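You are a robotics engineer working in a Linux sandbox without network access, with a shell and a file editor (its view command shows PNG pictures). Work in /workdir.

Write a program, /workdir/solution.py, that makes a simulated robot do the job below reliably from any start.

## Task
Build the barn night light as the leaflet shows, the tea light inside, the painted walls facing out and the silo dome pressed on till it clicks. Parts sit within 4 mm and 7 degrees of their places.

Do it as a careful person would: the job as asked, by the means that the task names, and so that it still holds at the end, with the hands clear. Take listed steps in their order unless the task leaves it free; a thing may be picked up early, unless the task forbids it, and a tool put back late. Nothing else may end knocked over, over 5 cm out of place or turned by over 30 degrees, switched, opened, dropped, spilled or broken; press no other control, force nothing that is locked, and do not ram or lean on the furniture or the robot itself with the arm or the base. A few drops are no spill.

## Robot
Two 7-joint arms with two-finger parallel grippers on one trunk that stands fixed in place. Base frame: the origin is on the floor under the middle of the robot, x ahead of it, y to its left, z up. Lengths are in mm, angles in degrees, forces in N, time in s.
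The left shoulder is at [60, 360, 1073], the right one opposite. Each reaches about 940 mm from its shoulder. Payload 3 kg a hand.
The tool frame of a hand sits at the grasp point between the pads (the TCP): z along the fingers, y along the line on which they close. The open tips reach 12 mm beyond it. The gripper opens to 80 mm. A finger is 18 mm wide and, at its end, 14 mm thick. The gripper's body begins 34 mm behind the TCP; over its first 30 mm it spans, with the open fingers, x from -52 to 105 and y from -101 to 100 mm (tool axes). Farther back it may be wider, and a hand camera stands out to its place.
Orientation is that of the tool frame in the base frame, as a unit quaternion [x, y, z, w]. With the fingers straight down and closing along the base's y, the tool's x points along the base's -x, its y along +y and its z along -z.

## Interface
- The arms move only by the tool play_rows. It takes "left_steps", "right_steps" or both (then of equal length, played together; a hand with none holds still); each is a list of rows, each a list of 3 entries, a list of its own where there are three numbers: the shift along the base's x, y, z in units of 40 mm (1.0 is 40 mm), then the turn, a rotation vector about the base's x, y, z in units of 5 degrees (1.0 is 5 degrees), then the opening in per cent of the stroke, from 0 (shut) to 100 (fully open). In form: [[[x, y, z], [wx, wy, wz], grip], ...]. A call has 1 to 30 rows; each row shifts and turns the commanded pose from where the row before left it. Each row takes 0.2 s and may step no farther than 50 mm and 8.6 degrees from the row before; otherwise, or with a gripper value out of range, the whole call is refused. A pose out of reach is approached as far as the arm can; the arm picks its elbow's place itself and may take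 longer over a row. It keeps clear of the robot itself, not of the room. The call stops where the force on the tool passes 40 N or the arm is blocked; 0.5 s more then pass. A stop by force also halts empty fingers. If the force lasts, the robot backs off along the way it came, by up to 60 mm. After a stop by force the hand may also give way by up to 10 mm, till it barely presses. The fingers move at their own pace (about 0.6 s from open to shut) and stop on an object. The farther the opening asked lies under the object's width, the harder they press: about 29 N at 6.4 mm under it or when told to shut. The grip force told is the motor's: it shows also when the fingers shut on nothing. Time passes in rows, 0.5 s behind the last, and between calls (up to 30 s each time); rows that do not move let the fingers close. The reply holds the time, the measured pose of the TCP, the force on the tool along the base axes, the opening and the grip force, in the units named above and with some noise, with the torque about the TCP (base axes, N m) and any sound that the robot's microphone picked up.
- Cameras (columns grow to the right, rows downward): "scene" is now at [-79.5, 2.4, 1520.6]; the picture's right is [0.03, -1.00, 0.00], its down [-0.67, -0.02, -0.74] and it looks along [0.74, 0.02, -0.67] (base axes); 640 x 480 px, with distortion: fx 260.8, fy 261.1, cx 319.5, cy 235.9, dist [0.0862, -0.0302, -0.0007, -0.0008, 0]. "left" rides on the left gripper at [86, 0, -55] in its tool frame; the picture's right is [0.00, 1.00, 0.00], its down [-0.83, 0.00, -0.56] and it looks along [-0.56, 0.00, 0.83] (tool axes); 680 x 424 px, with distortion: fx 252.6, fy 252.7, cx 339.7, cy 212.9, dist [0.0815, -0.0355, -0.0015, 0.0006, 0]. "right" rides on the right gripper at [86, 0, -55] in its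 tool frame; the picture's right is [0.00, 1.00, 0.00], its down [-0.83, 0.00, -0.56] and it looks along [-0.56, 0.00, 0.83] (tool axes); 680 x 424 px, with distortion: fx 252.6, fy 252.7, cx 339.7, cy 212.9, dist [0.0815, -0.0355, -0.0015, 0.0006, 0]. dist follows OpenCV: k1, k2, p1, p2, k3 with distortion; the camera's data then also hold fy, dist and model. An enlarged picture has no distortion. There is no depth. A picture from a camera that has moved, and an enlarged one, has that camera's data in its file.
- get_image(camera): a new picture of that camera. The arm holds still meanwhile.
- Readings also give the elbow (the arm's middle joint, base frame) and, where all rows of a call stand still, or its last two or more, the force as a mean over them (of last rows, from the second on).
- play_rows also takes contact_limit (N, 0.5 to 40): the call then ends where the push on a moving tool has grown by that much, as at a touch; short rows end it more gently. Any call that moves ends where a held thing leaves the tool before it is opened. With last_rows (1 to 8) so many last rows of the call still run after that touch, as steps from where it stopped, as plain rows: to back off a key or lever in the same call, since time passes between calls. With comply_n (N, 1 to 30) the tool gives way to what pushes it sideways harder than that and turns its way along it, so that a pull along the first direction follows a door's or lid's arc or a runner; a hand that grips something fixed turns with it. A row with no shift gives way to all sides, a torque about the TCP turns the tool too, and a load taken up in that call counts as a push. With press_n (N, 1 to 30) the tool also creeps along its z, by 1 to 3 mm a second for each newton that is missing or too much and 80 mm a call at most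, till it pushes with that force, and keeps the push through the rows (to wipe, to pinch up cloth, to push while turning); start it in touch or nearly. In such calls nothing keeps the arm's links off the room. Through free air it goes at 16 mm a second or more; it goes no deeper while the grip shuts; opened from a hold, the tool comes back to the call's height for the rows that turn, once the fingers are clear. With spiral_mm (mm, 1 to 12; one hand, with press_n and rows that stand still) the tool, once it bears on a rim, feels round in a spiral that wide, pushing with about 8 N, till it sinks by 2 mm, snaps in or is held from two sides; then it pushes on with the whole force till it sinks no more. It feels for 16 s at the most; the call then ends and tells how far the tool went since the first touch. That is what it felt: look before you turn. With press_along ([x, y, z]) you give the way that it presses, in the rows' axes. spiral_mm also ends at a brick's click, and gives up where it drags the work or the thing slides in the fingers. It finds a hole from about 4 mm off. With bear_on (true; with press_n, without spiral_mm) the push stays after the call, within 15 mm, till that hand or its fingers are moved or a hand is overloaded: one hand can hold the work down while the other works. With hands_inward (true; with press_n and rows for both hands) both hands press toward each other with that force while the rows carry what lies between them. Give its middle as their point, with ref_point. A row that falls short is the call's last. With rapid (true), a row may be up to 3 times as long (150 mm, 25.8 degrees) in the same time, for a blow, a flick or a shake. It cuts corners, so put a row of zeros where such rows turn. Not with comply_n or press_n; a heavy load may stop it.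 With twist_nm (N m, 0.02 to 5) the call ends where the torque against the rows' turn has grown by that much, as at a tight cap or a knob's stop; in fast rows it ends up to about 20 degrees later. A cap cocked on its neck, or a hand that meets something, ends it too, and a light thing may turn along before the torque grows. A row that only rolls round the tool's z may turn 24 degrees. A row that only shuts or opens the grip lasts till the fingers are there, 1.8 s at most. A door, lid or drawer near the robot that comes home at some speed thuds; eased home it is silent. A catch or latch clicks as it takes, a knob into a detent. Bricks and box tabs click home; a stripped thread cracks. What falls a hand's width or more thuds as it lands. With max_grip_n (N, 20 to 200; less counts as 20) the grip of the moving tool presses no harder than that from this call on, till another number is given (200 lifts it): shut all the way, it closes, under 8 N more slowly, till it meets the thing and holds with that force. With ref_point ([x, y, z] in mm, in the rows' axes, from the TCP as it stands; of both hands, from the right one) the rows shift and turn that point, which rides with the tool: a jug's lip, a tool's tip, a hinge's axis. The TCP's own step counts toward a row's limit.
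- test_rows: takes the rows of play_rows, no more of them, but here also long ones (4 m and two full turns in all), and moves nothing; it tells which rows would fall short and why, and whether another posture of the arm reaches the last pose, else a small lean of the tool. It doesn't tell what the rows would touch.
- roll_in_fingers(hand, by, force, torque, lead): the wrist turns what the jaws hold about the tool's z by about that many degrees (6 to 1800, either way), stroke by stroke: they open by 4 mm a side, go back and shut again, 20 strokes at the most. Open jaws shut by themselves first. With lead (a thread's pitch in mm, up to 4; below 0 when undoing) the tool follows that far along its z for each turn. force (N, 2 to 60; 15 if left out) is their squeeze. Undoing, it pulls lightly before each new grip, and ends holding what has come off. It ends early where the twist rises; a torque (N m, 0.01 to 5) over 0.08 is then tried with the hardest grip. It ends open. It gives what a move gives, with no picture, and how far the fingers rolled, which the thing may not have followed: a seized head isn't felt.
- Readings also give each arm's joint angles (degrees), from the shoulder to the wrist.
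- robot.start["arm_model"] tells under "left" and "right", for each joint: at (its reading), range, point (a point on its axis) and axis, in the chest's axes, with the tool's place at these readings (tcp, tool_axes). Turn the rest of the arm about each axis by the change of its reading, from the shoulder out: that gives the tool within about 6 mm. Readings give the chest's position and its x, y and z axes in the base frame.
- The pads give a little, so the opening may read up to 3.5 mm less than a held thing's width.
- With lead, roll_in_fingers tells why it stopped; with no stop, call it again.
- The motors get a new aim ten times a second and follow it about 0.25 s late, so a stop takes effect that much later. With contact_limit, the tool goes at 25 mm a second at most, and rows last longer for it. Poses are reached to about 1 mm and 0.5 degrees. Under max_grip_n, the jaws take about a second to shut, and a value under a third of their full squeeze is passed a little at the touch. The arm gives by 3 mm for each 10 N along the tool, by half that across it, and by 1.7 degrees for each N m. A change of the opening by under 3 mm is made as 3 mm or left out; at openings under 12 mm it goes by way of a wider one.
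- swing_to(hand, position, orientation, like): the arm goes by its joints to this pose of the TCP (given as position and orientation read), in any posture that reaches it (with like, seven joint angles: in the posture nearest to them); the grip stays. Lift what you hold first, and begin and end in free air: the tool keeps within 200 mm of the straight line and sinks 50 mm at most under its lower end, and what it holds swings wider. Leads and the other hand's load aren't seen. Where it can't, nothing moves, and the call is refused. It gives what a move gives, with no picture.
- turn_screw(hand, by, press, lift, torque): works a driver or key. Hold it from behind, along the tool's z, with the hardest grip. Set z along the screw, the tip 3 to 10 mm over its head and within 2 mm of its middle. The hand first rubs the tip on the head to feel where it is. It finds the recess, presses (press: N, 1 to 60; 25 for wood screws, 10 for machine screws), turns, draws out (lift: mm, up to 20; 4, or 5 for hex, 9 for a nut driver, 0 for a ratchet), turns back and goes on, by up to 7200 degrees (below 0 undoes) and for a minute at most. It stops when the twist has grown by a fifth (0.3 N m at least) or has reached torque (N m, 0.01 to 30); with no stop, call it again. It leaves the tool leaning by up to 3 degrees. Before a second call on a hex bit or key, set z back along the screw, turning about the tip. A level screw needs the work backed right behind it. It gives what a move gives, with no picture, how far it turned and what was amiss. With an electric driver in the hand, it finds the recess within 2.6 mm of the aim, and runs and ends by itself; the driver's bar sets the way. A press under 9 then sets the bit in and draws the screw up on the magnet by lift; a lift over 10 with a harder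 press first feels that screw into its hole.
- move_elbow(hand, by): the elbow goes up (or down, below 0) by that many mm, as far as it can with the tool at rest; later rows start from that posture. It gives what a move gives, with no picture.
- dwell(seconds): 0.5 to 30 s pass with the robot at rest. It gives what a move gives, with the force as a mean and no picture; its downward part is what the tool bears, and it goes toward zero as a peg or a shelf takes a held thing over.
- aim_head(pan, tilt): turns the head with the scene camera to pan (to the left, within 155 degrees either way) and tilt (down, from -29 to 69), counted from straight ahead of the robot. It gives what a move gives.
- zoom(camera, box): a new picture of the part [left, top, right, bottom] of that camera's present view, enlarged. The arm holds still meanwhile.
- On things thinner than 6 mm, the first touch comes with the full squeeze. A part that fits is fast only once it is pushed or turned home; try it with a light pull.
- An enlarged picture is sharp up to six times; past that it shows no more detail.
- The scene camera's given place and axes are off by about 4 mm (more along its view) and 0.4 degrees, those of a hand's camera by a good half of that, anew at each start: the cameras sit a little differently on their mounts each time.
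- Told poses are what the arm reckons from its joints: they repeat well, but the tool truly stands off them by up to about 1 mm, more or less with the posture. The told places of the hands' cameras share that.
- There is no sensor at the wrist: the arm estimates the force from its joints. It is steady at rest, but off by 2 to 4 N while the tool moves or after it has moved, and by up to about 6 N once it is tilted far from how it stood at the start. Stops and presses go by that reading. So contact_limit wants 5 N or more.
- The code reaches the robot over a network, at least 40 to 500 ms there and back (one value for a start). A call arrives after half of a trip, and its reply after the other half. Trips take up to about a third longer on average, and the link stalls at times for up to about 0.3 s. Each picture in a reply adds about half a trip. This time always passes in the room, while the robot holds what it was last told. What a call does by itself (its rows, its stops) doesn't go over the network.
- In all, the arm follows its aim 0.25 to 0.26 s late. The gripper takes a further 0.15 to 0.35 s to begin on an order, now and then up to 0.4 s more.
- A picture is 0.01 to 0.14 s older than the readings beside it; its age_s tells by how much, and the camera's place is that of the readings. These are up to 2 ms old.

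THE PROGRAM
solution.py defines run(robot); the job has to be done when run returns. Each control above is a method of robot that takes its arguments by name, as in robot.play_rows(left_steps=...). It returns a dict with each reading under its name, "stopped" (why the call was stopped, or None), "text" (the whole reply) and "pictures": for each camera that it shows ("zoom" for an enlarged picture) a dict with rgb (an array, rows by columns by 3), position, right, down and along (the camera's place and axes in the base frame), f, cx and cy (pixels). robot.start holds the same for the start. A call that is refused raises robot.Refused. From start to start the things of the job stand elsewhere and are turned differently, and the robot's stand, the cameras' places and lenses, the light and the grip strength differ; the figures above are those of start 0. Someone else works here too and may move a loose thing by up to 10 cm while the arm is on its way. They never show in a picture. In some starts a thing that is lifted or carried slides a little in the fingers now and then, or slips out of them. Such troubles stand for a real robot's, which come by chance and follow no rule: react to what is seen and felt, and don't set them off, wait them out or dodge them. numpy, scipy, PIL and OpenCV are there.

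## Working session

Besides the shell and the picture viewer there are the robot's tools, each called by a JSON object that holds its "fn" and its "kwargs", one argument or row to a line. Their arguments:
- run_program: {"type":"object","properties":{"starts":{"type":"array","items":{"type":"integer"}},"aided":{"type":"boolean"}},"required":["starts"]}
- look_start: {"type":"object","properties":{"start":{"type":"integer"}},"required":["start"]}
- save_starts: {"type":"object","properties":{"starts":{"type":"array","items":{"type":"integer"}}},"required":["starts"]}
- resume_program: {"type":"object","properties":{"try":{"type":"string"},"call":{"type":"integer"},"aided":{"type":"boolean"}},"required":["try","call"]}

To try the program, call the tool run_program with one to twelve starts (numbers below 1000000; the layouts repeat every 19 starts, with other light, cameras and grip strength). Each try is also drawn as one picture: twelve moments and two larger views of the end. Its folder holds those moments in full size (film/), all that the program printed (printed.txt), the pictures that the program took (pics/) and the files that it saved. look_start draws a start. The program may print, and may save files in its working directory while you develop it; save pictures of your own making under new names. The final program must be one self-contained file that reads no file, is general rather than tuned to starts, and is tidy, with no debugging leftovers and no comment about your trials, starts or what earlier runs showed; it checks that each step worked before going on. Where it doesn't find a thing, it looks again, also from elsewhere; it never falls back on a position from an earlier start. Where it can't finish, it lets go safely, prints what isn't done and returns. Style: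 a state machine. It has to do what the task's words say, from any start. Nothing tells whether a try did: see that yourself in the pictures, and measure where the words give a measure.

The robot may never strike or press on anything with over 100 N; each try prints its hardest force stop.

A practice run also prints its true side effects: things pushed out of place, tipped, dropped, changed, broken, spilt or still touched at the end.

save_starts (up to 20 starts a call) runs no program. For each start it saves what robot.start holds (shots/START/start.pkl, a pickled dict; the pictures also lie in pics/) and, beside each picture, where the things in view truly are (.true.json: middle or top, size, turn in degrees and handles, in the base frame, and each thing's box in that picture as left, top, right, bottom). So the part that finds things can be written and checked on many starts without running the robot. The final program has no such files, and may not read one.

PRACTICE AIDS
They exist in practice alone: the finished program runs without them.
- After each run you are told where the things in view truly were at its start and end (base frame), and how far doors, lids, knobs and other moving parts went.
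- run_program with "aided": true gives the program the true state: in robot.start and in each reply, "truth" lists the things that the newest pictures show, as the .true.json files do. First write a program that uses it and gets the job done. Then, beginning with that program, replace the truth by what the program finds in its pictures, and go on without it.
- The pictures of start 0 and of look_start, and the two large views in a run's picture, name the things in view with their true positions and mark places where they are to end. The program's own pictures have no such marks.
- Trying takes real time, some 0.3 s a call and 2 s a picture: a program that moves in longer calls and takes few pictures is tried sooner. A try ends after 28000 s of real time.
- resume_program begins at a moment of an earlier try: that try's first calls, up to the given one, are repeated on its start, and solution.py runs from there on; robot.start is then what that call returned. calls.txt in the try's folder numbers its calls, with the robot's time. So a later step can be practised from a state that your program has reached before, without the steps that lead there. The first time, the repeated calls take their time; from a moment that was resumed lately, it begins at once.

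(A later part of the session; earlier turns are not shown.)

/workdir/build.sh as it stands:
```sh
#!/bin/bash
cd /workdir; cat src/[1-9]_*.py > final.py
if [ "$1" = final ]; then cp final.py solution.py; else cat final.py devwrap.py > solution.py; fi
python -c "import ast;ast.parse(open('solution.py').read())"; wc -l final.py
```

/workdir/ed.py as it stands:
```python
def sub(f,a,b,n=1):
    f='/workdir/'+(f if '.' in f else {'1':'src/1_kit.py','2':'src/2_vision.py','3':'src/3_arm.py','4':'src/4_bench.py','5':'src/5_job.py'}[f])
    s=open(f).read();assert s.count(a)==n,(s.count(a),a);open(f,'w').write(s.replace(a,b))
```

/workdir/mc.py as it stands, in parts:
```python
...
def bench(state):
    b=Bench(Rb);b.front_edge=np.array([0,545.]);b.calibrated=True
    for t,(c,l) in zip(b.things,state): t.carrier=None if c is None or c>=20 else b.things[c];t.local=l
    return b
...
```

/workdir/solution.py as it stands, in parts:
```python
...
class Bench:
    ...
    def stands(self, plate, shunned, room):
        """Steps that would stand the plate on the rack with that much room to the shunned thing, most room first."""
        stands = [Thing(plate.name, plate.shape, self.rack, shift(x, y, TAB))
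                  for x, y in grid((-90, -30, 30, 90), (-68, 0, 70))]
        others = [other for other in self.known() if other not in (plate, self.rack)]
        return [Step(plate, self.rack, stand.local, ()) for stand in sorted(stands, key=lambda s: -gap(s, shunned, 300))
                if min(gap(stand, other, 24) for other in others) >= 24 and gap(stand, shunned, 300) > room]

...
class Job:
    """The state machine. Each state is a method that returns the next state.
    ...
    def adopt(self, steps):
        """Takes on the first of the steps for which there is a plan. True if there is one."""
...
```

```bash
cd /workdir && sed -n 205,330p src/4_bench.py; sed -n 540,690p src/4_bench.py; cat res.py; cat runs/037_start131/printed.txt | tail -40
```

```text
        view = self.overview = self.view(picture, self.scene_error @ camera_of(picture))
        if self.front_edge is None:
            self.find_table(view)
        for thing in self.known():
            if not (thing.carrier or thing.astray or self.settle(view, thing, 6, 0)):
                thing.lose()
        for thing in self.missing():
            if not thing.astray:
                self.search(view, thing)

    def sweep(self, thing):
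        """Looks for the thing with the hands' cameras, from where it last was outward. True if it is found."""
        last = apply(thing.last_pose, thing.shape.middle)[:2]
        for site in [last] + sorted(grid((620, 800), range(-500, 600, 200)), key=lambda site: norm(site - last)):
            if self.locate(thing, site) and (norm(thing.middle()[:2] - site) < 50
                                             or self.locate(thing, thing.middle()[:2])):
                return True
        return False

    def locate(self, thing, site):
        """Looks at the site from three sides for the thing, however it lies."""
        arm, site, views = self.left if site[1] > -60 else self.right, np.append(site, TABLE_HEIGHT + 15), []
        self.rest(but=arm)
        for side in (50, -60, -140):
            pose = self.aimed(arm, site, turn(z=side * arm.sign) @ turn(y=12) @ DOWN, 990)
            if arm.strain(pose) < 1:
                self.travel(arm, pose, 80)
                views.append(self.look(arm, site + max(85, thing.shape.radius) * grid((-1, 1), (-1, 1), [0])))
        if not views:
            return thing.known
        thing.lose()
        if thing.shape in (BOARD, RACK):
            views[0].balance()
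            self.search(views[0], thing)
            return thing.known
        for other in self.known():
            if other.carrier is self.rack:      # a knock may have left it leaning in its slot
                refine(views, other, (0, 0.3, 0, 5, 0, 0), 8, 0.6)
            elif other.shape is TEA_LIGHT and other.carrier:    # or on the rim of its recess
                refine(views, other, (3, 3, 3, 6, 6, 0), 6, 0.8)
            elif other.shape in (BOARD, RACK):
                refine(views, other, (2, 2, 0, 0, 0, 0.5), 3, 0.6)
        thing.astray = True
        step = next(step for step in self.steps if step.part is thing)
        likely = [thing.last_pose] + [place.pose for place in step.haunts]
        found = best_fit(views, thing, likely + tumbles(views, thing, site, self.on_table), rounds=6)
        thing.local = levelled(thing) if found else None
        for place in step.haunts * found:
            if step.sits_in(place):
                thing.hand_to(place.carrier)
                thing.astray = False
        return found

    def find_table(self, view):
        xs, ys = np.arange(400, 1000, 2.0), np.arange(-400, 400, 10.0)
        pixels = view.project(np.stack(np.meshgrid(xs, ys, TABLE_HEIGHT), -1)[:, :, 0])
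        colours = view.sample(view.rgb, pixels)
        top = colours[:, xs > 580].reshape(-1, 3).astype(float)
        self.colour[:] = np.median(top, 0)
        for _ in range(5):
            self.colour[:] = top[np.argsort(norm(top - self.colour))[:len(top) // 2]].mean(0)
        bare = (norm(unit(colours) - unit(self.colour)) < 0.06) & (norm(colours) > 0.75 * norm(self.colour))
        begins = xs[(gaussian_filter1d(bare * 1.0, 2, axis=1) > 0.5).argmax(1)]
        self.front_edge = least_squares(lambda line: np.polyval(line, ys) - begins,
                                        [0, np.median(begins)], loss="cauchy", f_scale=3).x

    def on_table(self, points):
        """How far behind the table's front edge the points (..., 2) lie."""
        return points[..., 0] - np.polyval(self.front_edge, points[..., 1])

    @staticmethod
    def settle(view, thing, reach, rise=1.0):
        """Fits a thing that rests near where it is thought to be."""
        before = thing.pose
        slab, rise = thing.shape in (BOARD, RACK), rise * (thing.shape.radius > 60)
        spread = (reach, reach, rise, 0, 0, 0 if thing.shape in ROUND else 60 * reach / thing.shape.radius)
        if not thing.astray:
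            thing.pose = raised(before, TABLE_HEIGHT - thing.corners()[:, 2].min())
        match = fit([view], thing, spread, reach, shift(*thing.middle()))
        if thing.shape is CUPOLA and norm(view.eye - thing.middle()) < 300:     # only its louvres tell its front
            first = thing.pose
            thing.pose = first @ turn(z=90 if yaw_of(first) < -90 else -90)
            other = fit([view], thing, spread, 2, shift(*thing.middle()))
            if (other.share - 0.5) * other.count > (match.share - 0.5) * match.count + 5:
                match = other
            else:
                thing.pose = first
        found = match.good(0.42 if slab or thing.astray else 0.55)
        if not found:
            thing.pose = before
        return found

    def search(self, view, thing):
        """Looks for a thing all over a picture."""
        yaws = {BOARD: range(-150, -29, 6), RACK: range(-138, -41, 6), ROOF: range(-180, 0, 10),
                CUPOLA: range(-120, -30, 30)}.get(thing.shape, [-90])
        stances = [shift(z=TABLE_HEIGHT - thing.shape.corners[:, 2].min()) @ turn(z=yaw) for yaw in yaws]
        thing.carrier = thing.local = best = None
        best_share = 0.62
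        for thing.local in view.guesses(thing.shape, stances, 6):
            match = fit([view], thing, (10, 10, 0, 0, 0, 15 * (len(yaws) > 1)), 12)
            if match.share > best_share and match.count > 50 and all(
                    gap(thing, other) > -3 for other in self.known() if not other.rides_on(thing)):
                best, best_share = thing.pose, match.share
        thing.local = best

    def calibrate_hand(self, arm):
        """Finds how the hand's camera sits on its mount, from views of the board from all sides."""
        self.rest(but=arm)
        views = []
        for side in (-110, -55, 0, 55) if arm is self.left else (110, 55, 0, -55):
            target = apply(self.board.pose, (-50 * arm.sign, -30, 0))
            self.travel(arm, self.aimed(arm, target, turn(z=side) @ turn(y=18) @ DOWN, target[2] + 180), 80)
            view = self.look(arm)
            if any(refine([view], self.board, (doubt, doubt, 4, 0.7, 0.7, 3), 2 * doubt, 0.6) for doubt in (8, 18)):
                views.append((arm.pose, inv(view.camera) @ self.board.pose))
        if len(views) < 3:
            raise Trouble(f"the {arm.side} camera does not find the board")

        def mount_and_board(x):
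            return arm.told_mount @ motion(x[:6]), shift(*x[6:9]) @ turn(z=x[9])

        def errors(x):
            mount, board = mount_and_board(x)
            seen = [six_of(inv(board) @ tool @ mount @ shown) / (0.4, 0.4, 0.4, 0.1, 0.1, 0.06)
                    for tool, shown in views]
            too_far = self.overreach(self.left, spots(places, far_points))
            overhang = 5 - self.on_table(spots(places, [(-134, -66), (94, -66)])).min(-1)
            if not steered:
                return np.stack([too_far, overhang], -1)
            return np.stack([too_far, overhang, 8 - between(places, self.rack_home),
                             self.overreach(self.right, spots(places, [DOWEL[:2]]))], -1)

        here = flat(self.board.pose)
        if misfits(here).max() < 4:
            return None
        if steered:
            ends = grid(np.arange(560, 760, 4), np.arange(-100, 240, 5), np.arange(-126, -70, 2))
            ends = ends[np.argsort(misfits(ends).max(1))[:4000]]
            ways = np.linspace(here, ends, 9, axis=1)
        else:
            ways = self.trailing(here, grid(np.arange(-160, 61, 4), np.arange(-80, 121, 4)))
        corners = self.on_table(spots(ways[:, -1], footprint(BOARD_SIZE))).min(1)
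        misfit = misfits(ways[:, -1])
        costs = (10 * np.maximum(misfit, 0) + np.maximum(misfit + 12, 0) ** 2 / 8).sum(1)
        return self.best_haul(self.board, [gable if steered else self.board], ways,
                              costs + 0.5 * np.maximum(10 - corners, 0))

    @staticmethod
    def trailing(here, pulls):
        """The ways of the board when its dowel is pulled by so much; it swings as it follows."""
        friction_radius, stages = 125, 8
        ways = [np.tile(here, (len(pulls), 1))]
        for _ in range(stages):
            dowel = spots(ways[-1], [DOWEL[:2]])[:, 0]
            lever, pull = dowel - ways[-1][:, :2], pulls / stages
            swing = (lever[:, 0] * pull[:, 1] - lever[:, 1] * pull[:, 0]) / (friction_radius ** 2 + norm(lever) ** 2)
            at_dowel = np.c_[dowel + pull, ways[-1][:, 2] + np.degrees(swing)]
            ways.append(np.c_[spots(at_dowel, [-DOWEL[:2]])[:, 0], at_dowel[:, 2]])
        return np.stack(ways, 1)

    # Making room.

    def hindrances(self, step):
        """The fewest loose or racked neighbours without which the step could be done, nearest first."""
        gaps = {t: gap(t, step.part, 130) for t in self.known()[2:] if t.carrier in (None, self.rack)}
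        near = sorted((t for t in gaps if t is not step.part and gaps[t] < 130),
                      key=lambda t: (t.carrier is self.rack and t not in self.handles(), gaps[t]))
        self.ignored, hindering = near, []
        if near and self.route(step):
            while near:
                thing = near.pop()
                self.ignored = near + hindering
                if not self.route(step):
                    hindering.insert(0, thing)
        self.ignored = []
        return hindering

    def freeing_haul(self, part):
        """The rack comes nearer with a fallen part that lies on it, and goes away from one that lies beside it."""
        here, corners = flat(self.rack.pose), part.corners()[:, :2]
        if not self.handles() or outside(here, RACK_SIZE, corners) > 60:
            return None
        on_top = outside(here, RACK_SIZE, part.middle()[None, :2]) < -3
        ends = here + grid(np.arange(-40, 1, 10), np.arange(0, 61, 10), [0])
        costs = ends[:, 0] if on_top else -outside(ends, RACK_SIZE, corners)
        overhang = -self.on_table(spots(ends, footprint(RACK_SIZE))).min(1)
        return self.best_haul(self.rack, self.handles(), np.linspace(here, ends, 9, axis=1),
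                              costs + 3 * np.maximum(overhang - 30, 0))

    def slide_for(self, part):
        """How the shut fingers can slide a fallen part to where it can be taken up: their plan and their way."""
        start, middle, floor = part.pose, part.middle(), part.corners()[:, 2].min()
        axis, best, bound = abs(start[2, :3]).argmax(), (None, None), np.inf
        face, half = start[:3, axis] * np.sign(start[2, axis]), part.shape.half_size[axis]
        if part.shape is TEA_LIGHT or face[2] < 0.75 or half > 18:
            return best
        laid = shift(*middle[:2], floor + half) @ turn(*unit(np.cross(face, UP)) * angle(face, UP)) @ shift(*-middle)
        slabs = [slab for slab in (self.board, self.rack) if abs(slab.pose[2, 3] - floor) < 3]
        ends = 0.6 * np.delete(start[:3, :3] * part.shape.half_size, axis, 1).T
        tips = [Grasp(inv(start) @ shift(*middle + off) @ tip.pose, 0, tip.cost + 3 * off.any(), 0)
                for off in (0 * UP, *ends, *-ends)
                for tip in grasps(0, (half + 12 - PAD_MIDDLE,), ANY_TURN, (0, 20, 40, 52))]
        tips = [plan.grasp for plan in cheapest((self.plan(part, part, [tip], start, start) for tip in tips), 80)]
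        for length, heading in itertools.product(range(35, 180, 35), range(0, 360, 20)) if tips else ():
            way = apply(turn(z=heading), (length, 0, 0))
            end = (middle + way)[None, :2]
            borne = floor < TABLE_HEIGHT + 3 or any(outside(flat(s.pose), s.shape.half_size, end) < -15 for s in slabs)
            if not (borne and self.on_table(end) > 40 and self.stays_clear([part], way, -1)):
                continue
            part.pose = shift(*way) @ laid @ start
            free = all(gap(part, other) > -3 for other in self.known() if other is not part)
            cost = length / 70 + min((plan.cost for plan in self.pickups(part)) if free else (), default=np.inf)
            part.pose = start
            plan = cost < bound and self.plan(part, part, tips, start, shift(*way) @ start)
            if plan and cost + plan.cost < bound and self.stays_clear([part, *make_hand(start @ plan.hold, 0)], way, 0):
                best, bound = (plan, way), cost + plan.cost
        return best

    def roof_haul(self, roof):
        """The roof comes nearer by the end of its ridge if it stands too far off to be lifted."""
        here = flat(roof.pose)
        ways = np.linspace(here, here + grid(np.arange(-70, -19, 10), np.arange(-60, 61, 15), [0]), 9, axis=1)
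        others = np.vstack([apply(t.pose, t.shape.points[::8]) for t in self.known() if t is not roof])
        room = outside(ways, roof.shape.half_size, others[:, :2]).min(1)
        costs = self.overreach(self.right, ways[:, -1:, :2]) + 10 * np.maximum(25 - room, 0)
        return Haul(roof, [roof], ways[costs.argmin()])

    def in_the_way(self, haul):
        """The loose things that a haul would push or hem in."""
        def hindered(thing):
            room = outside(haul.way, haul.size, thing.corners()[:, :2])
            return room.min() < min(room[0] - 3, 25) or (thing.shape is CUPOLA and room[-1] < min(room[0], 60))
        return [thing for thing in self.loose() if hindered(thing)]

    def asides(self, thing, wanted, haul):
        """Steps that would take the thing out of the way of the wanted one, best first."""
        if thing.carrier is not self.rack:
            places = self.free_places(thing, haul)
            return [Step(thing, None, place, ()) for place in places[:1] + places[5::len(places) // 8 + 1]]
        return self.stands(thing, wanted, gap(thing, wanted, 300) + 10)

    def stands(self, plate, shunned, room):
        """Steps that would stand the plate on the rack with that much room to the shunned thing, most room first."""
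        stands = [Thing(plate.name, plate.shape, self.rack, shift(x, y, TAB))
                  for x, y in grid((-90, -30, 30, 90), (-68, 0, 70))]
        others = [other for other in self.known() if other not in (plate, self.rack)]
        return [Step(plate, self.rack, stand.local, ()) for stand in sorted(stands, key=lambda s: -gap(s, shunned, 300))
                if min(gap(stand, other, 24) for other in others) >= 24 and gap(stand, shunned, 300) > room]

    def step_to_undo(self, step):
        """The last step done, if taking the latest plates off again would free this step's fallen part."""
        done = [other for other in reversed(self.steps) if other.part.carrier is other.base]
        latest = list(itertools.takewhile(lambda other: other.part.shape in PLATES, done))
        self.ignored = [other.part for other in latest]
        if step.origin.known:       # it can wait in the rack till they are on again
            frees = latest and (self.route(step.undone) or self.slide_for(step.part)[0])
        else:
            frees = latest and step is self.steps[0] and self.route(step)
        self.ignored = []
        return latest[0] if frees else None

    def free_places(self, thing, haul):
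        """Poses on bare table, to the right of the work, in which the thing could wait; nearest first."""
        places = np.stack(np.meshgrid(*SEARCHED, TABLE_HEIGHT), -1)[:, :, 0]
        pixels = self.overview.project(places)
        bare = (self.overview.sample(self.overview.likeness(self.colour), pixels) > 0.4) & self.overview.shows(pixels)
        bare = cv2.medianBlur(bare.astype(np.uint8), 3)
        points = places[::3, ::3, :2].reshape(-1, 2)
        room = 4 * cv2.distanceTransform(bare, cv2.DIST_L2, 3)[::3, ::3].ravel() + 25
        room = np.minimum(room, self.on_table(points) + 20)
        for other in self.loose():
            room = np.minimum(room, norm(points - other.middle()[:2]) - girth(other))
        slabs = [(flat(self.board.pose)[None], BOARD_SIZE), (flat(self.rack.pose)[None], RACK_SIZE)]
        for way, size in slabs + ([(haul.way, haul.size)] if haul else []):
            room = np.minimum(room, outside(way[:, None], size, points[:, None]).min(0) - 25)
        room -= girth(thing)
# res.py RUN_START CALL [lost]  -> appends a run() to solution.py that goes on from that call (hands empty)
from rf import *
import re
n,call=sys.argv[1],int(sys.argv[2]);F=fits(n);rec=[r for r in F if r['pic']<=call][-1]
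log=open(rundir(n)+'/log.txt').read()
done=[m[2] for m in re.finditer(r'\[(\d+) \d+\] PRINT The (.*) is on',log) if int(m[1])<=call]
c0=int(re.search(r'\[(\d+) \d+\] == pick',log)[1]);home=flat([r for r in F if r['pic']<=c0][-1]['state'][1][1])+(-8,24,0)
st=[(c,None if l is None else l.tolist()) for c,l in rec['state'][:20]]
am=pickle.load(open('shots/0/start.pkl','rb'))['arm_model'];am={h:dict(point=np.array(am[h]['point']).tolist()) for h in('left','right')}
open('solution.py','a').write(f'''

_job0 = Job.__init__
def _job(self, robot):
    robot.start = dict(robot.start, arm_model={am}, pictures={{h: robot._r.get_image(camera=h)['pictures'][h] for h in ('left', 'right')}})
    _job0(self, robot); b = self.bench
    for t, (c, l) in zip(b.things, {st}): t.carrier = None if c is None else b.things[c]; t.local = None if l is None else np.array(l)
    self.todo = [s for s in self.todo if s.part.name not in {done}]; b.rack_home = np.array({home.tolist()})
    if {len(sys.argv)>3}:
        part = self.todo[0].part; part.astray = True; part.carrier = part.local = None; part.last_pose = np.array({rec.get('poses',[np.eye(4)])[0].tolist()})
Job.__init__ = _job
''')
print(len(done),home)
TypeError: 'NoneType' object is not subscriptable

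[65] Trouble: 'NoneType' object is not subscriptable
EXC                         ~~~^^^^^^^^^^^^^^^^^
  File "solution.py", line 320, in gap
    if norm(a.middle() - b.middle()) < a.shape.radius + b.shape.radius + enough:
                         ~~~~~~~~^^
  File "solution.py", line 307, in middle
    return apply(self.pose, self.shape.middle)
  File "solution.py", line 73, in apply
    return np.asarray(points, float) @ pose[:3, :3].T + pose[:3, 3]
                                       ~~~~^^^^^^^^
TypeError: 'NoneType' object is not subscriptable

[77] Trouble: 'NoneType' object is not subscriptable
EXC                         ~~~^^^^^^^^^^^^^^^^^
  File "solution.py", line 320, in gap
    if norm(a.middle() - b.middle()) < a.shape.radius + b.shape.radius + enough:
                         ~~~~~~~~^^
  File "solution.py", line 307, in middle
    return apply(self.pose, self.shape.middle)
  File "solution.py", line 73, in apply
    return np.asarray(points, float) @ pose[:3, :3].T + pose[:3, 3]
                                       ~~~~^^^^^^^^
TypeError: 'NoneType' object is not subscriptable

[89] Trouble: 'NoneType' object is not subscriptable
EXC                         ~~~^^^^^^^^^^^^^^^^^
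  File "solution.py", line 320, in gap
    if norm(a.middle() - b.middle()) < a.shape.radius + b.shape.radius + enough:
                         ~~~~~~~~^^
  File "solution.py", line 307, in middle
    return apply(self.pose, self.shape.middle)
  File "solution.py", line 73, in apply
    return np.asarray(points, float) @ pose[:3, :3].T + pose[:3, 3]
                                       ~~~~^^^^^^^^
TypeError: 'NoneType' object is not subscriptable

[101] Trouble: 'NoneType' object is not subscriptable
[104] Not done: tea light, back gable, left wall
```

```bash
cd /workdir && export OMP_NUM_THREADS=1 && python - <<'E'
from ed import sub
sub('5',"""            if self.adopt(slot + bench.stands(last.part, step.origin, 0)):""","""            if self.adopt(slot + bench.stands(last.part, step.origin if step.origin.known else step.part, 0)):""")
E
tail -22 solution.py | cut -c1-200; ./build.sh; python res.py 34_131 218 lost; cat >> solution.py <<'E'
_job1 = Job.__init__
def _job2(self, robot):
    _job1(self, robot); self.todo = self.todo[:2]
Job.__init__ = _job2
E
head -40 runs/037_start131/printed.txt | cut -c1-200
```

```text
    setattr(Job, name, g)
_names = list(vars(Job))
for _n in _names[_names.index('survey'):_names.index('finish') + 1]: _wrap(_n)
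def run(robot):
    t0 = _time.time()
    try: _S['job'] = Job(_Rec(robot)); _S['job'].run()
    except Exception: _log(_tb.format_exc()); _bi.print(_tb.format_exc()[-900:])
    _pk.dump(_FITS, open('fits.pkl', 'wb')); _log('real', _time.time() - t0, 'cpu', _time.process_time())


_job0 = Job.__init__
def _job(self, robot):
    robot.start = dict(robot.start, arm_model={'left': {'point': [[60.0, 360.0, 0.0], [60.0, 360.0, 0.0], [0.6, 364.2, 310.3], [80.9, 353.2, 325.9], [454.1, 304.7, 213.7], [454.1, 304.7, 213.7], [541.
    _job0(self, robot); b = self.bench
    for t, (c, l) in zip(b.things, [(None, [[-0.28172598844726965, 0.9594949022446176, 0.0, 720.0728269804534], [-0.9594949022446178, -0.28172598844726965, 0.0, 118.50542219268063], [0.0, 0.0, 0.99999
    self.todo = [s for s in self.todo if s.part.name not in ['tea light', 'front gable']]; b.rack_home = np.array([731.1087975805116, 480.35557146799414, -73.83411851781958])
    if True:
        part = self.todo[0].part; part.astray = True; part.carrier = part.local = None; part.last_pose = np.array([[-0.276081268615086, -0.38630527085527366, -0.8800837294424424, 845.8302427993599], [
Job.__init__ = _job
_job1 = Job.__init__
def _job2(self, robot): _job1(self, robot); self.todo = self.todo[:2]
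Job.__init__ = _job2
2152 final.py
2 [731.11 480.36 -73.83]
[11] The tea light has been knocked out of its place.
EXC                         ~~~^^^^^^^^^^^^^^^^^
  File "solution.py", line 320, in gap
    if norm(a.middle() - b.middle()) < a.shape.radius + b.shape.radius + enough:
                         ~~~~~~~~^^
  File "solution.py", line 307, in middle
    return apply(self.pose, self.shape.middle)
  File "solution.py", line 73, in apply
    return np.asarray(points, float) @ pose[:3, :3].T + pose[:3, 3]
                                       ~~~~^^^^^^^^
TypeError: 'NoneType' object is not subscriptable

[41] Trouble: 'NoneType' object is not subscriptable
EXC                         ~~~^^^^^^^^^^^^^^^^^
  File "solution.py", line 320, in gap
    if norm(a.middle() - b.middle()) < a.shape.radius + b.shape.radius + enough:
                         ~~~~~~~~^^
  File "solution.py", line 307, in middle
    return apply(self.pose, self.shape.middle)
  File "solution.py", line 73, in apply
    return np.asarray(points, float) @ pose[:3, :3].T + pose[:3, 3]
                                       ~~~~^^^^^^^^
TypeError: 'NoneType' object is not subscriptable

[53] Trouble: 'NoneType' object is not subscriptable
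EXC                         ~~~^^^^^^^^^^^^^^^^^
  File "solution.py", line 320, in gap
    if norm(a.middle() - b.middle()) < a.shape.radius + b.shape.radius + enough:
                         ~~~~~~~~^^
  File "solution.py", line 307, in middle
    return apply(self.pose, self.shape.middle)
  File "solution.py", line 73, in apply
    return np.asarray(points, float) @ pose[:3, :3].T + pose[:3, 3]
                                       ~~~~^^^^^^^^
TypeError: 'NoneType' object is not subscriptable

[65] Trouble: 'NoneType' object is not subscriptable
EXC                         ~~~^^^^^^^^^^^^^^^^^
  File "solution.py", line 320, in gap
    if norm(a.middle() - b.middle()) < a.shape.radius + b.shape.radius + enough:
```

{"fn": "resume_program", "kwargs": {
  "try": "034_start131",
  "call": 218,
  "aided": true
}}

```text
start 131: the program ran to its end; ended at 1222 s after 226 calls; force stops 0; side effects: none; picture: runs/038_start131/film.png
truly, at the start (base frame, mm): barn base board middle [811.0, 93.0, 801.0], turned -98.0 degrees; barn gable middle [822.0, 546.0, 802.0], turned -74.0 degrees; barn gable middle [857.0, 423.0, 802.0], turned -74.0 degrees; barn side wall middle [754.0, 527.0, 780.0], turned -74.0 degrees; barn side wall middle [790.0, 404.0, 780.0], turned -74.0 degrees; plywood pine middle [677.0, 542.0, 791.0], turned -74.0 degrees; plywood pine middle [733.0, 350.0, 791.0], turned -74.0 degrees; plywood sunflower middle [696.0, 477.0, 782.0], turned -74.0 degrees; plywood sunflower middle [714.0, 415.0, 782.0], turned -74.0 degrees; picket fence middle [620.0, 507.0, 772.0], turned -74.0 degrees; picket fence middle [665.0, 349.0, 772.0], turned -74.0 degrees; battery tea light middle [628.0, 50.0, 757.0], turned -64.0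 degrees; barn roof middle [914.0, -172.0, 777.0], turned -109.0 degrees; cupola middle [645.0, 114.0, 754.0], turned -75.0 degrees; heart finial middle [643.0, 428.0, 768.0], turned -74.0 degrees; silo ring middle [603.0, -62.0, 755.0], turned -88.0 degrees
truly, at the end (base frame, mm): barn base board middle [720.0, 118.0, 801.0], turned -106.0 degrees; barn gable middle [793.0, 134.0, 806.0], turned 74.0 degrees; barn gable middle [709.0, 158.0, 806.0], turned -106.0 degrees; barn side wall middle [763.0, 188.0, 784.0], turned 163.0 degrees; barn side wall middle [778.0, 425.0, 780.0], turned -77.0 degrees; plywood pine middle [672.0, 568.0, 791.0], turned -77.0 degrees; plywood pine middle [717.0, 374.0, 791.0], turned -78.0 degrees; plywood sunflower middle [688.0, 502.0, 782.0], turned -74.0 degrees; plywood sunflower middle [702.0, 440.0, 782.0], turned -77.0 degrees; picket fence middle [613.0, 536.0, 772.0], turned -77.0 degrees; picket fence middle [650.0, 377.0, 772.0], turned -77.0 degrees; battery tea light middle [750.0, 145.0, 775.0], turned -6.0 degrees; barn roof middle [914.0, -172.0, 777.0], turned -109.0 degrees; cupola middle [784.0, -312.0, 754.0], turned -90.0 degrees; heart finial middle [632.0, 456.0, 768.0], turned -77.0 degrees; silo ring middle [664.0, -372.0, 755.0], turned -115.0 degrees
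[11] The tea light has been knocked out of its place.
[224] All parts are on.
```

```bash
cd /workdir && grep -E "==|PRINT" runs/038_start131/log.txt | cut -c1-140 | head -80
```

```text
[0 0] == survey 
[5 550] == seek 
[11 565] PRINT The tea light has been knocked out of its place.
[11 565] == choose 
[11 565] == calibrate 
[30 634] == survey 
[34 643] == seek 
[41 658] == choose 
[41 658] == make_room tea light
[41 658] == set_free tea light
[41 658] == pick front gable
[51 711] == carry front gable
[54 720] == insert front gable
[58 728] == release front gable
[60 731] == survey front gable
[64 739] == seek front gable
[71 755] == choose front gable
[71 755] == pick tea light
[82 792] == carry tea light
[85 798] == insert tea light
[89 806] == release tea light
[91 811] == check tea light
[94 814] PRINT The tea light is on the board.
[94 814] == choose tea light
[94 814] == pick front gable
[101 830] == carry front gable
[104 839] == insert front gable
[108 848] == release front gable
[110 853] == check front gable
[112 856] PRINT The front gable is on the board.
[112 856] == choose front gable
[112 856] == survey back gable
[116 864] == seek back gable
[122 878] == choose back gable
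[122 878] == make_room back gable
[122 878] == set_free back gable
[122 878] == slide back gable
[128 926] == survey back gable
[133 936] == seek back gable
[139 950] == choose back gable
[139 950] == make_room back gable
[139 950] == set_free back gable
[139 950] == slide back gable
[145 998] == survey back gable
[150 1006] == seek back gable
[156 1021] == choose back gable
[156 1021] == pick back gable
[166 1071] == hand_over back gable
[184 1121] == carry back gable
[187 1130] == insert back gable
[191 1139] == release back gable
[193 1143] == check back gable
[197 1151] PRINT The back gable is on the board.
[197 1151] == choose back gable
[197 1151] == pick left wall
[207 1176] == carry left wall
[210 1185] == insert left wall
[216 1206] == release left wall
[218 1210] == check left wall
[221 1214] PRINT The left wall is on the board.
[221 1214] == choose left wall
[221 1214] == finish left wall
[224 1222] PRINT All parts are on.
```

View /workdir/runs/038_start131/film.png

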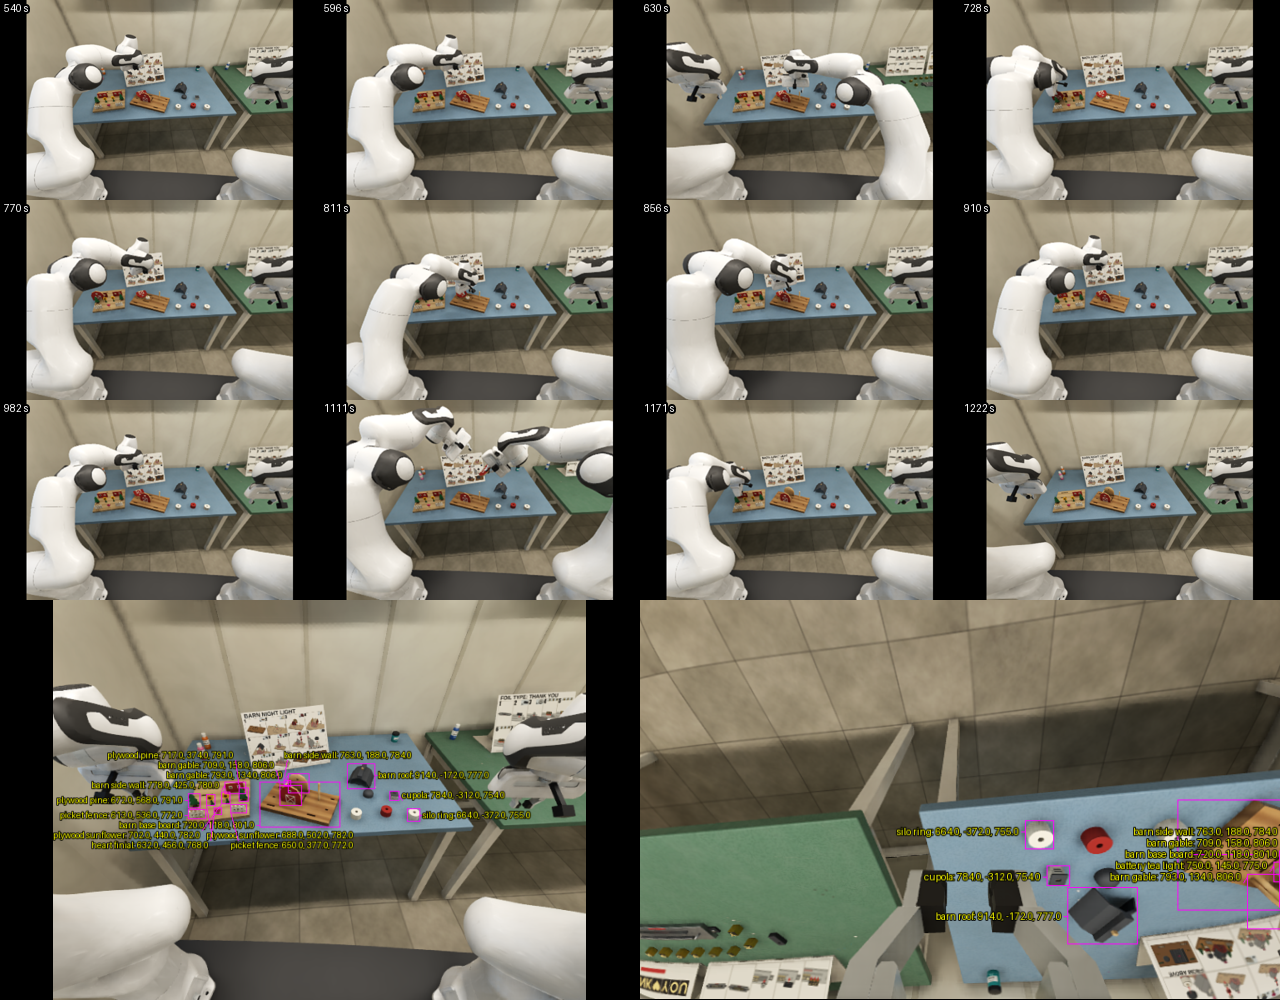

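```bash
cd /workdir && cat lu.py; cat rf.py; cat keep.sh; grep -n "def refine" -A14 src/*.py; grep -n "def misfit" -A14 src/1_kit.py; ls kept 2>/dev/null | wc -l; ls *.py
```

```text
# in-hand fits (line_up) with low share / sag / retries in natural runs
import glob,re,sys
for d in sorted(sum((glob.glob(f'keep/{r}_*') for r in sys.argv[1:]),[])):
    try: L=open(d+'/log.txt').read().splitlines()
    except: continue
    st=None;cur=None;out=[]
    for l in L:
        m=re.match(r'\[(\d+) \d+\] == (\w+) ?(.*)',l)
        if m:
            st=m[2]
            if st=='insert':
                if cur is None: cur=dict(call=m[1],name=m[3],n=0,sh={},sag='')
                cur['n']+=1
            elif cur:
                sh=[max(v) for v in cur['sh'].values()]
                if cur['n']>1 or cur['sag'] or (sh and max(sh)<0.7): out.append(f"{cur['call']} {cur['name']} x{cur['n']} {sh[:3]} {cur['sag']}")
                cur=None
        m=re.match(r'\[(\d+) \d+\] +fit#(\d+) (.*?) (\d\.\d+)/',l)
        if m and cur and m[3] not in('board','rack') and (m[3]==cur['name'] or cur['name'] not in ('cupola','heart')): cur['sh'].setdefault(m[1],[]).append(float(m[4]))
        if 'SAG' in l and cur: cur['sag']=l.split('] ')[1].strip()
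    if out: print(d[5:],' | '.join(out))
# replay fits of a run:  python rf.py RUN fitno [fitno...]
import sys,pickle,glob,json
from dev import show
exec(compile(open('/workdir/final.py').read(),'final.py','exec'))
np.set_printoptions(suppress=True,precision=2,linewidth=200)
def rundir(n):
    n=str(n)
    return sorted(glob.glob('/workdir/keep/%03d_*'%int(n) if n.isdigit() else '/workdir/keep/%03d_start%s'%(int(n.split('_')[0]),n.split('_')[1])))[0]
def fits(n): return pickle.load(open(rundir(n)+'/fits.pkl','rb'))
def scene(n,rec):
    board,rack=Thing('board',BOARD),Thing('rack',RACK)
    things=[board,rack]+[s.part for s in leaflet(board,rack)]+make_hand(DOWN,0)+make_hand(DOWN,0)
    for t,(c,l) in zip(things,rec['state']): t.carrier=None if c is None else things[c];t.local=l
    zs=[int(l[1:].split()[0]) for l in open(rundir(n)+'/log.txt') if '] zoom ' in l]
    rgb=cv2.imread(sorted(glob.glob(rundir(n)+'/pics/*_zoom.png'),key=lambda f:int(f.split('/')[-1].split('_')[0]))[zs.index(rec['pic'])])[:,:,::-1]
    v=View(dict(rgb=rgb,f=rec['f'],cx=rec['c'][0],cy=rec['c'][1]),rec['camera'],things,740.,rec['colour'])
    return v,things[rec['thing']]
def draw(v,things,s=2,crop=None,faint=False):
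    im=cv2.resize(v.rgb.astype(np.uint8),None,fx=s,fy=s,interpolation=cv2.INTER_CUBIC)
    P,n,st=v.edges(things,faint)
    if len(P):
        o=v.offsets(P,n,st,1.0);px=v.project(P);tol=np.maximum(.5*v.focal/norm(P-v.eye),.9)
        for q,d,t in zip(px,o,tol):
            cv2.circle(im,tuple(np.round(((q+.5)*s-.5)*16).astype(int)),18,(0,255,0) if abs(d)<t else (255,255,0) if np.isfinite(d) else (255,0,255),-1,cv2.LINE_AA,4)
        if crop:
            a=np.maximum((px.min(0)-crop)*s,0).astype(int);b=((px.max(0)+crop)*s).astype(int);im=im[a[1]:b[1],a[0]:b[0]]
    return im
def refit(n,k,F=None):
    rec=(F or fits(n))[k];v,t=scene(n,rec);b=t.pose;fr=b if rec['about'] is None else rec['about']
    m=fit([v],t,rec['spread'],rec['reach'],rec['about'])
    print(k,t.name,'%.2f/%d'%(m.share,m.count),six_of(inv(fr)@t.pose@inv(b)@fr))
    return v,t
def fitsize(im,w=680,h=424):
    s=min(w/im.shape[1],h/im.shape[0]);im=cv2.resize(im,None,fx=s,fy=s,interpolation=cv2.INTER_AREA);o=np.zeros((h,w,3),np.uint8);o[:im.shape[0],:im.shape[1]]=im[:h,:w];return o
if __name__=='__main__':
    ims=[];crop=None if 'full' in sys.argv else 40
    for k in sys.argv[2:]:
        if k.lstrip('-').isdigit():
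            v,t=refit(sys.argv[1],int(k));ims.append(fitsize(draw(v,[x for x in v.things if x.known and x.rides_on(t)],2,crop)))
    show(ims,2)
#!/bin/bash
cd /workdir; for d in runs/$1_*; do k=keep/$(basename $d); mkdir -p $k/pics; cp $d/log.txt $d/fits.pkl $k/; ln -f $d/pics/*_zoom.png $k/pics/ 2>/dev/null || cp $d/pics/*_zoom.png $k/pics/; done
src/2_vision.py:247:def refine(views, thing, spread, reach, share=0.4):
src/2_vision.py-248-    """Fits the thing if it shows, and tells whether it does."""
src/2_vision.py-249-    before = thing.local
src/2_vision.py-250-    found = fit(views, thing, spread, reach).good(share)
src/2_vision.py-251-    thing.local = thing.local if found else before
src/2_vision.py-252-    return found
src/2_vision.py-253-
src/2_vision.py-254-
src/2_vision.py-255-def best_fit(views, thing, poses, rounds=0):
src/2_vision.py-256-    """Fits the thing freely from each of the poses and keeps the best. Of equals, the nearest to the first wins.
src/2_vision.py-257-
src/2_vision.py-258-    Each further round starts from all about the most promising fit that has not had its round yet.
src/2_vision.py-259-    """
src/2_vision.py-260-    others = np.array([other.middle() for other in views[0].things if other.known and not other.rides_on(thing)])
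src/2_vision.py-261-    fits, centres, starts = [], [], poses
0
ba.py
chk.py
cs.py
dd.py
dev.py
devwrap.py
dist.py
drops.py
ds.py
ed.py
ends.py
ev.py
ev2.py
exlib.py
exp.py
fake.py
final.py
hard.py
hx.py
inj.py
inject.py
inject_old.py
judge.py
lay.py
lu.py
mc.py
mklay.py
mont.py
nat.py
offs.py
op.py
pic.py
res.py
rf.py
rm.py
solution.py
solution_v6_final.py
t1.py
t10.py
t11.py
t12.py
t13.py
t14.py
t15.py
t16.py
t17.py
t2.py
t20.py
t21.py
t22.py
t23.py
t3.py
t30.py
t31.py
t32.py
t4.py
t5.py
t6.py
t7.py
t8.py
t9.py
tf.py
tg.py
tg2.py
tg3.py
th.py
tl.py
tp.py
tq.py
tr.py
tr2.py
tu.py
tv.py
vt.py
why.py
```

```bash
cd /workdir && cat devwrap.py; grep -n "def misfit" -A16 src/*.py | head -60; cat nat.py | head -50
```

```text
# ======================================================== development logging
import pickle as _pk, time as _time, traceback as _tb, builtins as _bi
np.set_printoptions(suppress=True, precision=2, linewidth=200)
_LOG = open("log.txt", "w"); _FITS = []; _S = dict(n=0, t=0.0, truth=None, pic=0)
def _log(*a): _bi.print(f"[{_S['n']} {_S['t']:.0f}]", *a, file=_LOG, flush=True)
def print(*a):
    _log("PRINT", *a)
    if "is on" not in str(a[0]): _bi.print(f"[{_S['n']}]", *a)
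class _Rec:
    def __init__(s, r): s._r = r; s.start = r.start; s.Refused = r.Refused
    def __getattr__(s, name):
        def call(**k):
            r = getattr(s._r, name)(**k); _S['n'] += 1; _S['t'] = r.get('time', _S['t'])
            if r.get('truth'): _S['truth'] = r['truth']
            if name == 'zoom':
                _S['pic'] = _S['n']; _log('zoom', k['camera'], k['box']); return r
            h = k.get('hand') or ('left' if 'left_steps' in k else 'right')
            odd = {a: b for a, b in r.items() if not a.startswith(('left', 'right', 'time', 'chest', 'head', 'text', 'pict', 'truth', 'stopped'))}
            if 'heard' in odd: _log('  odd', odd['heard'])
            rows = k.get(h + '_steps'); d = np.sum([x[0] for x in rows], 0) * 40 if rows else ''
            extra = [l for l in r['text'].split('\n') if l and not l.startswith(('left_', 'right_', 'time', 'chest', 'head')) and 'joints allow' not in l and 'stops so far' not in l]
            _log(name[:5], h[0], len(rows or []), d, k.get('contact_limit', ''), '->', r[h + '_position'], 'F', r[h + '_wrist_force'], 'o', r[h + '_opening'], 'g', r[h + '_grasp_force'], 'q', np.round(r[h + '_joint angles']).astype(int), ' | '.join(extra)[:260])
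            _watch(r, h)
            return r
        return call
_W = {}
def _watch(r, h):
    job = _S.get('job')
    if not job or not r.get('truth'): return
    arm = getattr(job.bench, h)
    T = shift(*r[h + '_position']); T[:3, :3] = Rotation.from_quat(r[h + '_orientation']).as_matrix()
    for t in job.bench.things:
        if t.carrier is not arm.palm:
            if t.carrier is None or t.carrier.shape is not PALM: _W.pop(t.name, None)
            continue
        c = [q for q in r['truth'] if t.name.split()[-1] in q['name']]
        if not c: continue
        m = apply(T @ t.local, t.shape.middle); q = min(c, key=lambda q: norm(m - q['centre'])); loc = apply(inv(T), q['centre'])
        if t.name not in _W:
            if norm(m - q['centre']) > 30: continue
            _W[t.name] = apply(t.local, t.shape.middle)
        if norm(loc - _W[t.name]) > 2.6 and norm(_W[t.name]) < 90:
            _log('  SLIP', t.name, 'tool-frame', loc - _W[t.name], 'at', q['centre'], 'tilt', q['tilt'], 'yaw', q['yaw']); _W[t.name] = loc
_fit0 = fit
_init0 = View.__init__
def _init(self, *a):
    _init0(self, *a); self.pic = _S['pic']
View.__init__ = _init
def _rec(v, thing, **k):
    idx = {id(t): i for i, t in enumerate(v.things)}
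    job = _S.get('job')
    if job: idx.update({id(job.bench.left.palm): len(v.things) - 6, id(job.bench.right.palm): len(v.things) - 3})
    return dict(pic=v.pic, camera=v.camera, f=v.focal, c=v.centre, colour=np.array(v.table_colour), thing=idx.get(id(thing)), truth=_S['truth'],
                state=[(idx.get(id(t.carrier)), t.local) for t in v.things], **k)
def _err(thing, within=12):
    err = ''
    for t in _S['truth'] or []:
        d = thing.middle() - t['centre']
        if norm(d) < within and thing.name.split()[-1] in t['name']: err = f"true-err {d} {wrap(2 * (yaw_of(thing.pose) - t['yaw'])) / 2:.1f} tilt {t['tilt']}"
    return err
def fit(views, thing, spread, reach, about=None, **k):
    if _S.get('quiet'): return _fit0(views, thing, spread, reach, about, **k)
    rec = _rec(views[0], thing, spread=spread, reach=reach, about=about)
    if len(views) > 1: rec['views'] = [_rec(v, thing) for v in views]
    before = thing.pose; frame = before if about is None else about
    m = _fit0(views, thing, spread, reach, about, **k)
    if (reach == 2.2 and m.share + m.least < 0.95) or (reach == 12 and m.share < 0.45): return m
    _FITS.append(rec)
    _log(f"  fit#{len(_FITS) - 1}", thing.name, f"{m.share:.2f}/{m.count}/{m.least:.2f}", six_of(inv(frame) @ thing.pose @ inv(before) @ frame), '@', thing.pose[:3, 3], f"{yaw_of(thing.pose):.1f}", _err(thing))
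    return m
def _desc(p):
    g = p.grasp; return f"{p.arm.side[0]} w{g.width:.0f} @{np.round(apply(p.hold, (0, 0, 3.5))).astype(int)} z{np.round(p.hold[:3, 2], 1)} c{g.cost:.1f}" + (' > ' + _desc(p.then) if p.then else '')
_best0 = best_fit
def best_fit(views, thing, poses, rounds=0):
    rec = _rec(views[0], thing, poses=poses); rec['views'] = [_rec(v, thing) for v in views]; _FITS.append(rec)
    _S['quiet'] = True; r = _best0(views, thing, poses, rounds)
    p = thing.pose; m = _fit0(views, thing, (0,) * 6, 1); thing.pose = p; _S['quiet'] = False
    tr = [(t['centre'], t['tilt']) for t in _S['truth'] or [] if thing.name.split()[-1] in t['name']]
    _log(f"  best#{len(_FITS) - 1}", thing.name, r, f"{m.share:.2f}/{m.count}", '@', thing.middle(), 'tilt %.0f' % angle(p[:3, 2], UP), _err(thing) or tr, 'off', six_of(inv(poses[0]) @ p) if len(poses) == 15 else '')
    return r
def _wrap(name):
    f = getattr(Job, name)
    def g(self):
        t0 = _time.process_time(); _log('==', name, self.step.part.name if self.step else '')
        if name in ('pick',): _log('  plan', self.arm.side, six_of(self.plan.grasp.pose @ DOWN), self.plan.first, self.plan.last)
        if name in ('pick', 'hand_over') and self.plan.then: _log('  route', _desc(self.plan))
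        if name == 'slide': _log('  SLIDE', self.step.part.name, self.step.part.middle(), 'face %.0f' % angle(self.step.part.pose[:3, 1], UP), 'to', self.step.part.middle() + self.way, self.arm.side, 'lean %.0f' % norm(lean_of(self.step.part.pose @ self.plan.hold)))
        if name == 'drag': _log('  haul', self.haul.base.name, self.haul.way[0], self.haul.way[-1])
        try: r = f(self)
        except Trouble: raise
        except Exception:
            _log('EXC', _tb.format_exc()); _bi.print('EXC', _tb.format_exc()[-500:]); raise
        if name == 'insert' and self.way_back and abs(self.sag()) > 1.5: _log('  SAG %.1f' % self.sag())
        if _time.process_time() - t0 > 3: _log('  cpu %.1f' % (_time.process_time() - t0))
        return r
    setattr(Job, name, g)
_names = list(vars(Job))
for _n in _names[_names.index('survey'):_names.index('finish') + 1]: _wrap(_n)
def run(robot):
    t0 = _time.time()
    try: _S['job'] = Job(_Rec(robot)); _S['job'].run()
    except Exception: _log(_tb.format_exc()); _bi.print(_tb.format_exc()[-900:])
    _pk.dump(_FITS, open('fits.pkl', 'wb')); _log('real', _time.time() - t0, 'cpu', _time.process_time())
src/3_arm.py:294:    def misfit(self, pose):
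src/3_arm.py-295-        """How far the part is from that pose: aside, above, and in degrees."""
src/3_arm.py-296-        off = inv(pose) @ self.part.pose
src/3_arm.py-297-        askew = angle(off[:3, 2], UP) if self.part.shape in ROUND else norm(six_of(off)[3:])
src/3_arm.py-298-        return norm(off[:2, 3]), off[2, 3], askew
src/3_arm.py-299-
src/3_arm.py-300-    def sits_in(self, place):
src/3_arm.py-301-        """Whether the part is in that place but for a press."""
src/3_arm.py-302-        aside, above, askew = self.misfit(place.pose)
src/3_arm.py-303-        return aside < 2.5 and abs(above) < 8 and askew < 7
src/3_arm.py-304-
src/3_arm.py-305-
src/3_arm.py-306-def leaflet(board, rack):
src/3_arm.py-307-    """The kit's parts in the order in which they go on."""
src/3_arm.py-308-    def racked(name, shape, x, y):
src/3_arm.py-309-        return Thing(name, shape, rack, shift(x, y))
src/3_arm.py-310-
--
src/4_bench.py:539:        def misfits(places):
src/4_bench.py-540-            too_far = self.overreach(self.left, spots(places, far_points))
src/4_bench.py-541-            overhang = 5 - self.on_table(spots(places, [(-134, -66), (94, -66)])).min(-1)
src/4_bench.py-542-            if not steered:
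src/4_bench.py-543-                return np.stack([too_far, overhang], -1)
src/4_bench.py-544-            return np.stack([too_far, overhang, 8 - between(places, self.rack_home),
src/4_bench.py-545-                             self.overreach(self.right, spots(places, [DOWEL[:2]]))], -1)
src/4_bench.py-546-
src/4_bench.py-547-        here = flat(self.board.pose)
src/4_bench.py-548-        if misfits(here).max() < 4:
src/4_bench.py-549-            return None
src/4_bench.py-550-        if steered:
src/4_bench.py-551-            ends = grid(np.arange(560, 760, 4), np.arange(-100, 240, 5), np.arange(-126, -70, 2))
src/4_bench.py-552-            ends = ends[np.argsort(misfits(ends).max(1))[:4000]]
src/4_bench.py-553-            ways = np.linspace(here, ends, 9, axis=1)
src/4_bench.py-554-        else:
src/4_bench.py-555-            ways = self.trailing(here, grid(np.arange(-160, 61, 4), np.arange(-80, 121, 4)))
# natural drops: time since grip, phase
import glob,re,sys
tot=0
for d in sorted(glob.glob('runs/0*_start*')):
    if int(d[5:8])<int(sys.argv[1]): continue
    try: L=open(d+'/log.txt').read().split('\n')
    except: continue
    tg=None;part=None;state=None;n=0;out=[]
    for i,l in enumerate(L):
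        m=re.match(r'\[(\d+) (\d+)\] (.*)',l)
        if not m: continue
        c,t,r=int(m[1]),int(m[2]),m[3]
        if r.startswith('=='): state=r.split()[1];part=' '.join(r.split()[2:]); n+=state=='pick'
        if r.startswith('play_') and '[0 0 0]' in r: tg=(t,c)
        if r.startswith('play_') and 'left the tool' in r:
            mm=re.match(r'play_ (\w) (\d+) \[(.*?)\].*?-> \[(.*?)\]',r);row=re.search(r'row (\d+)',r)[1]
            out.append(f"   {c} {part} {state} +{t-tg[0]}s call+{c-tg[1]} row {row}/{mm[2]} d[{' '.join(str(round(float(x))) for x in mm[3].split())}] z{float(mm[4].split(',')[2]):.0f}")
        if 'slipped out' in r or 'losing its' in r: out.append(f"   {c} {part} {state} +{t-tg[0]}s {r[15:]}")
    if out: print(d[5:],n,'picks');print('\n'.join(out))
    tot+=n
print(tot)
```

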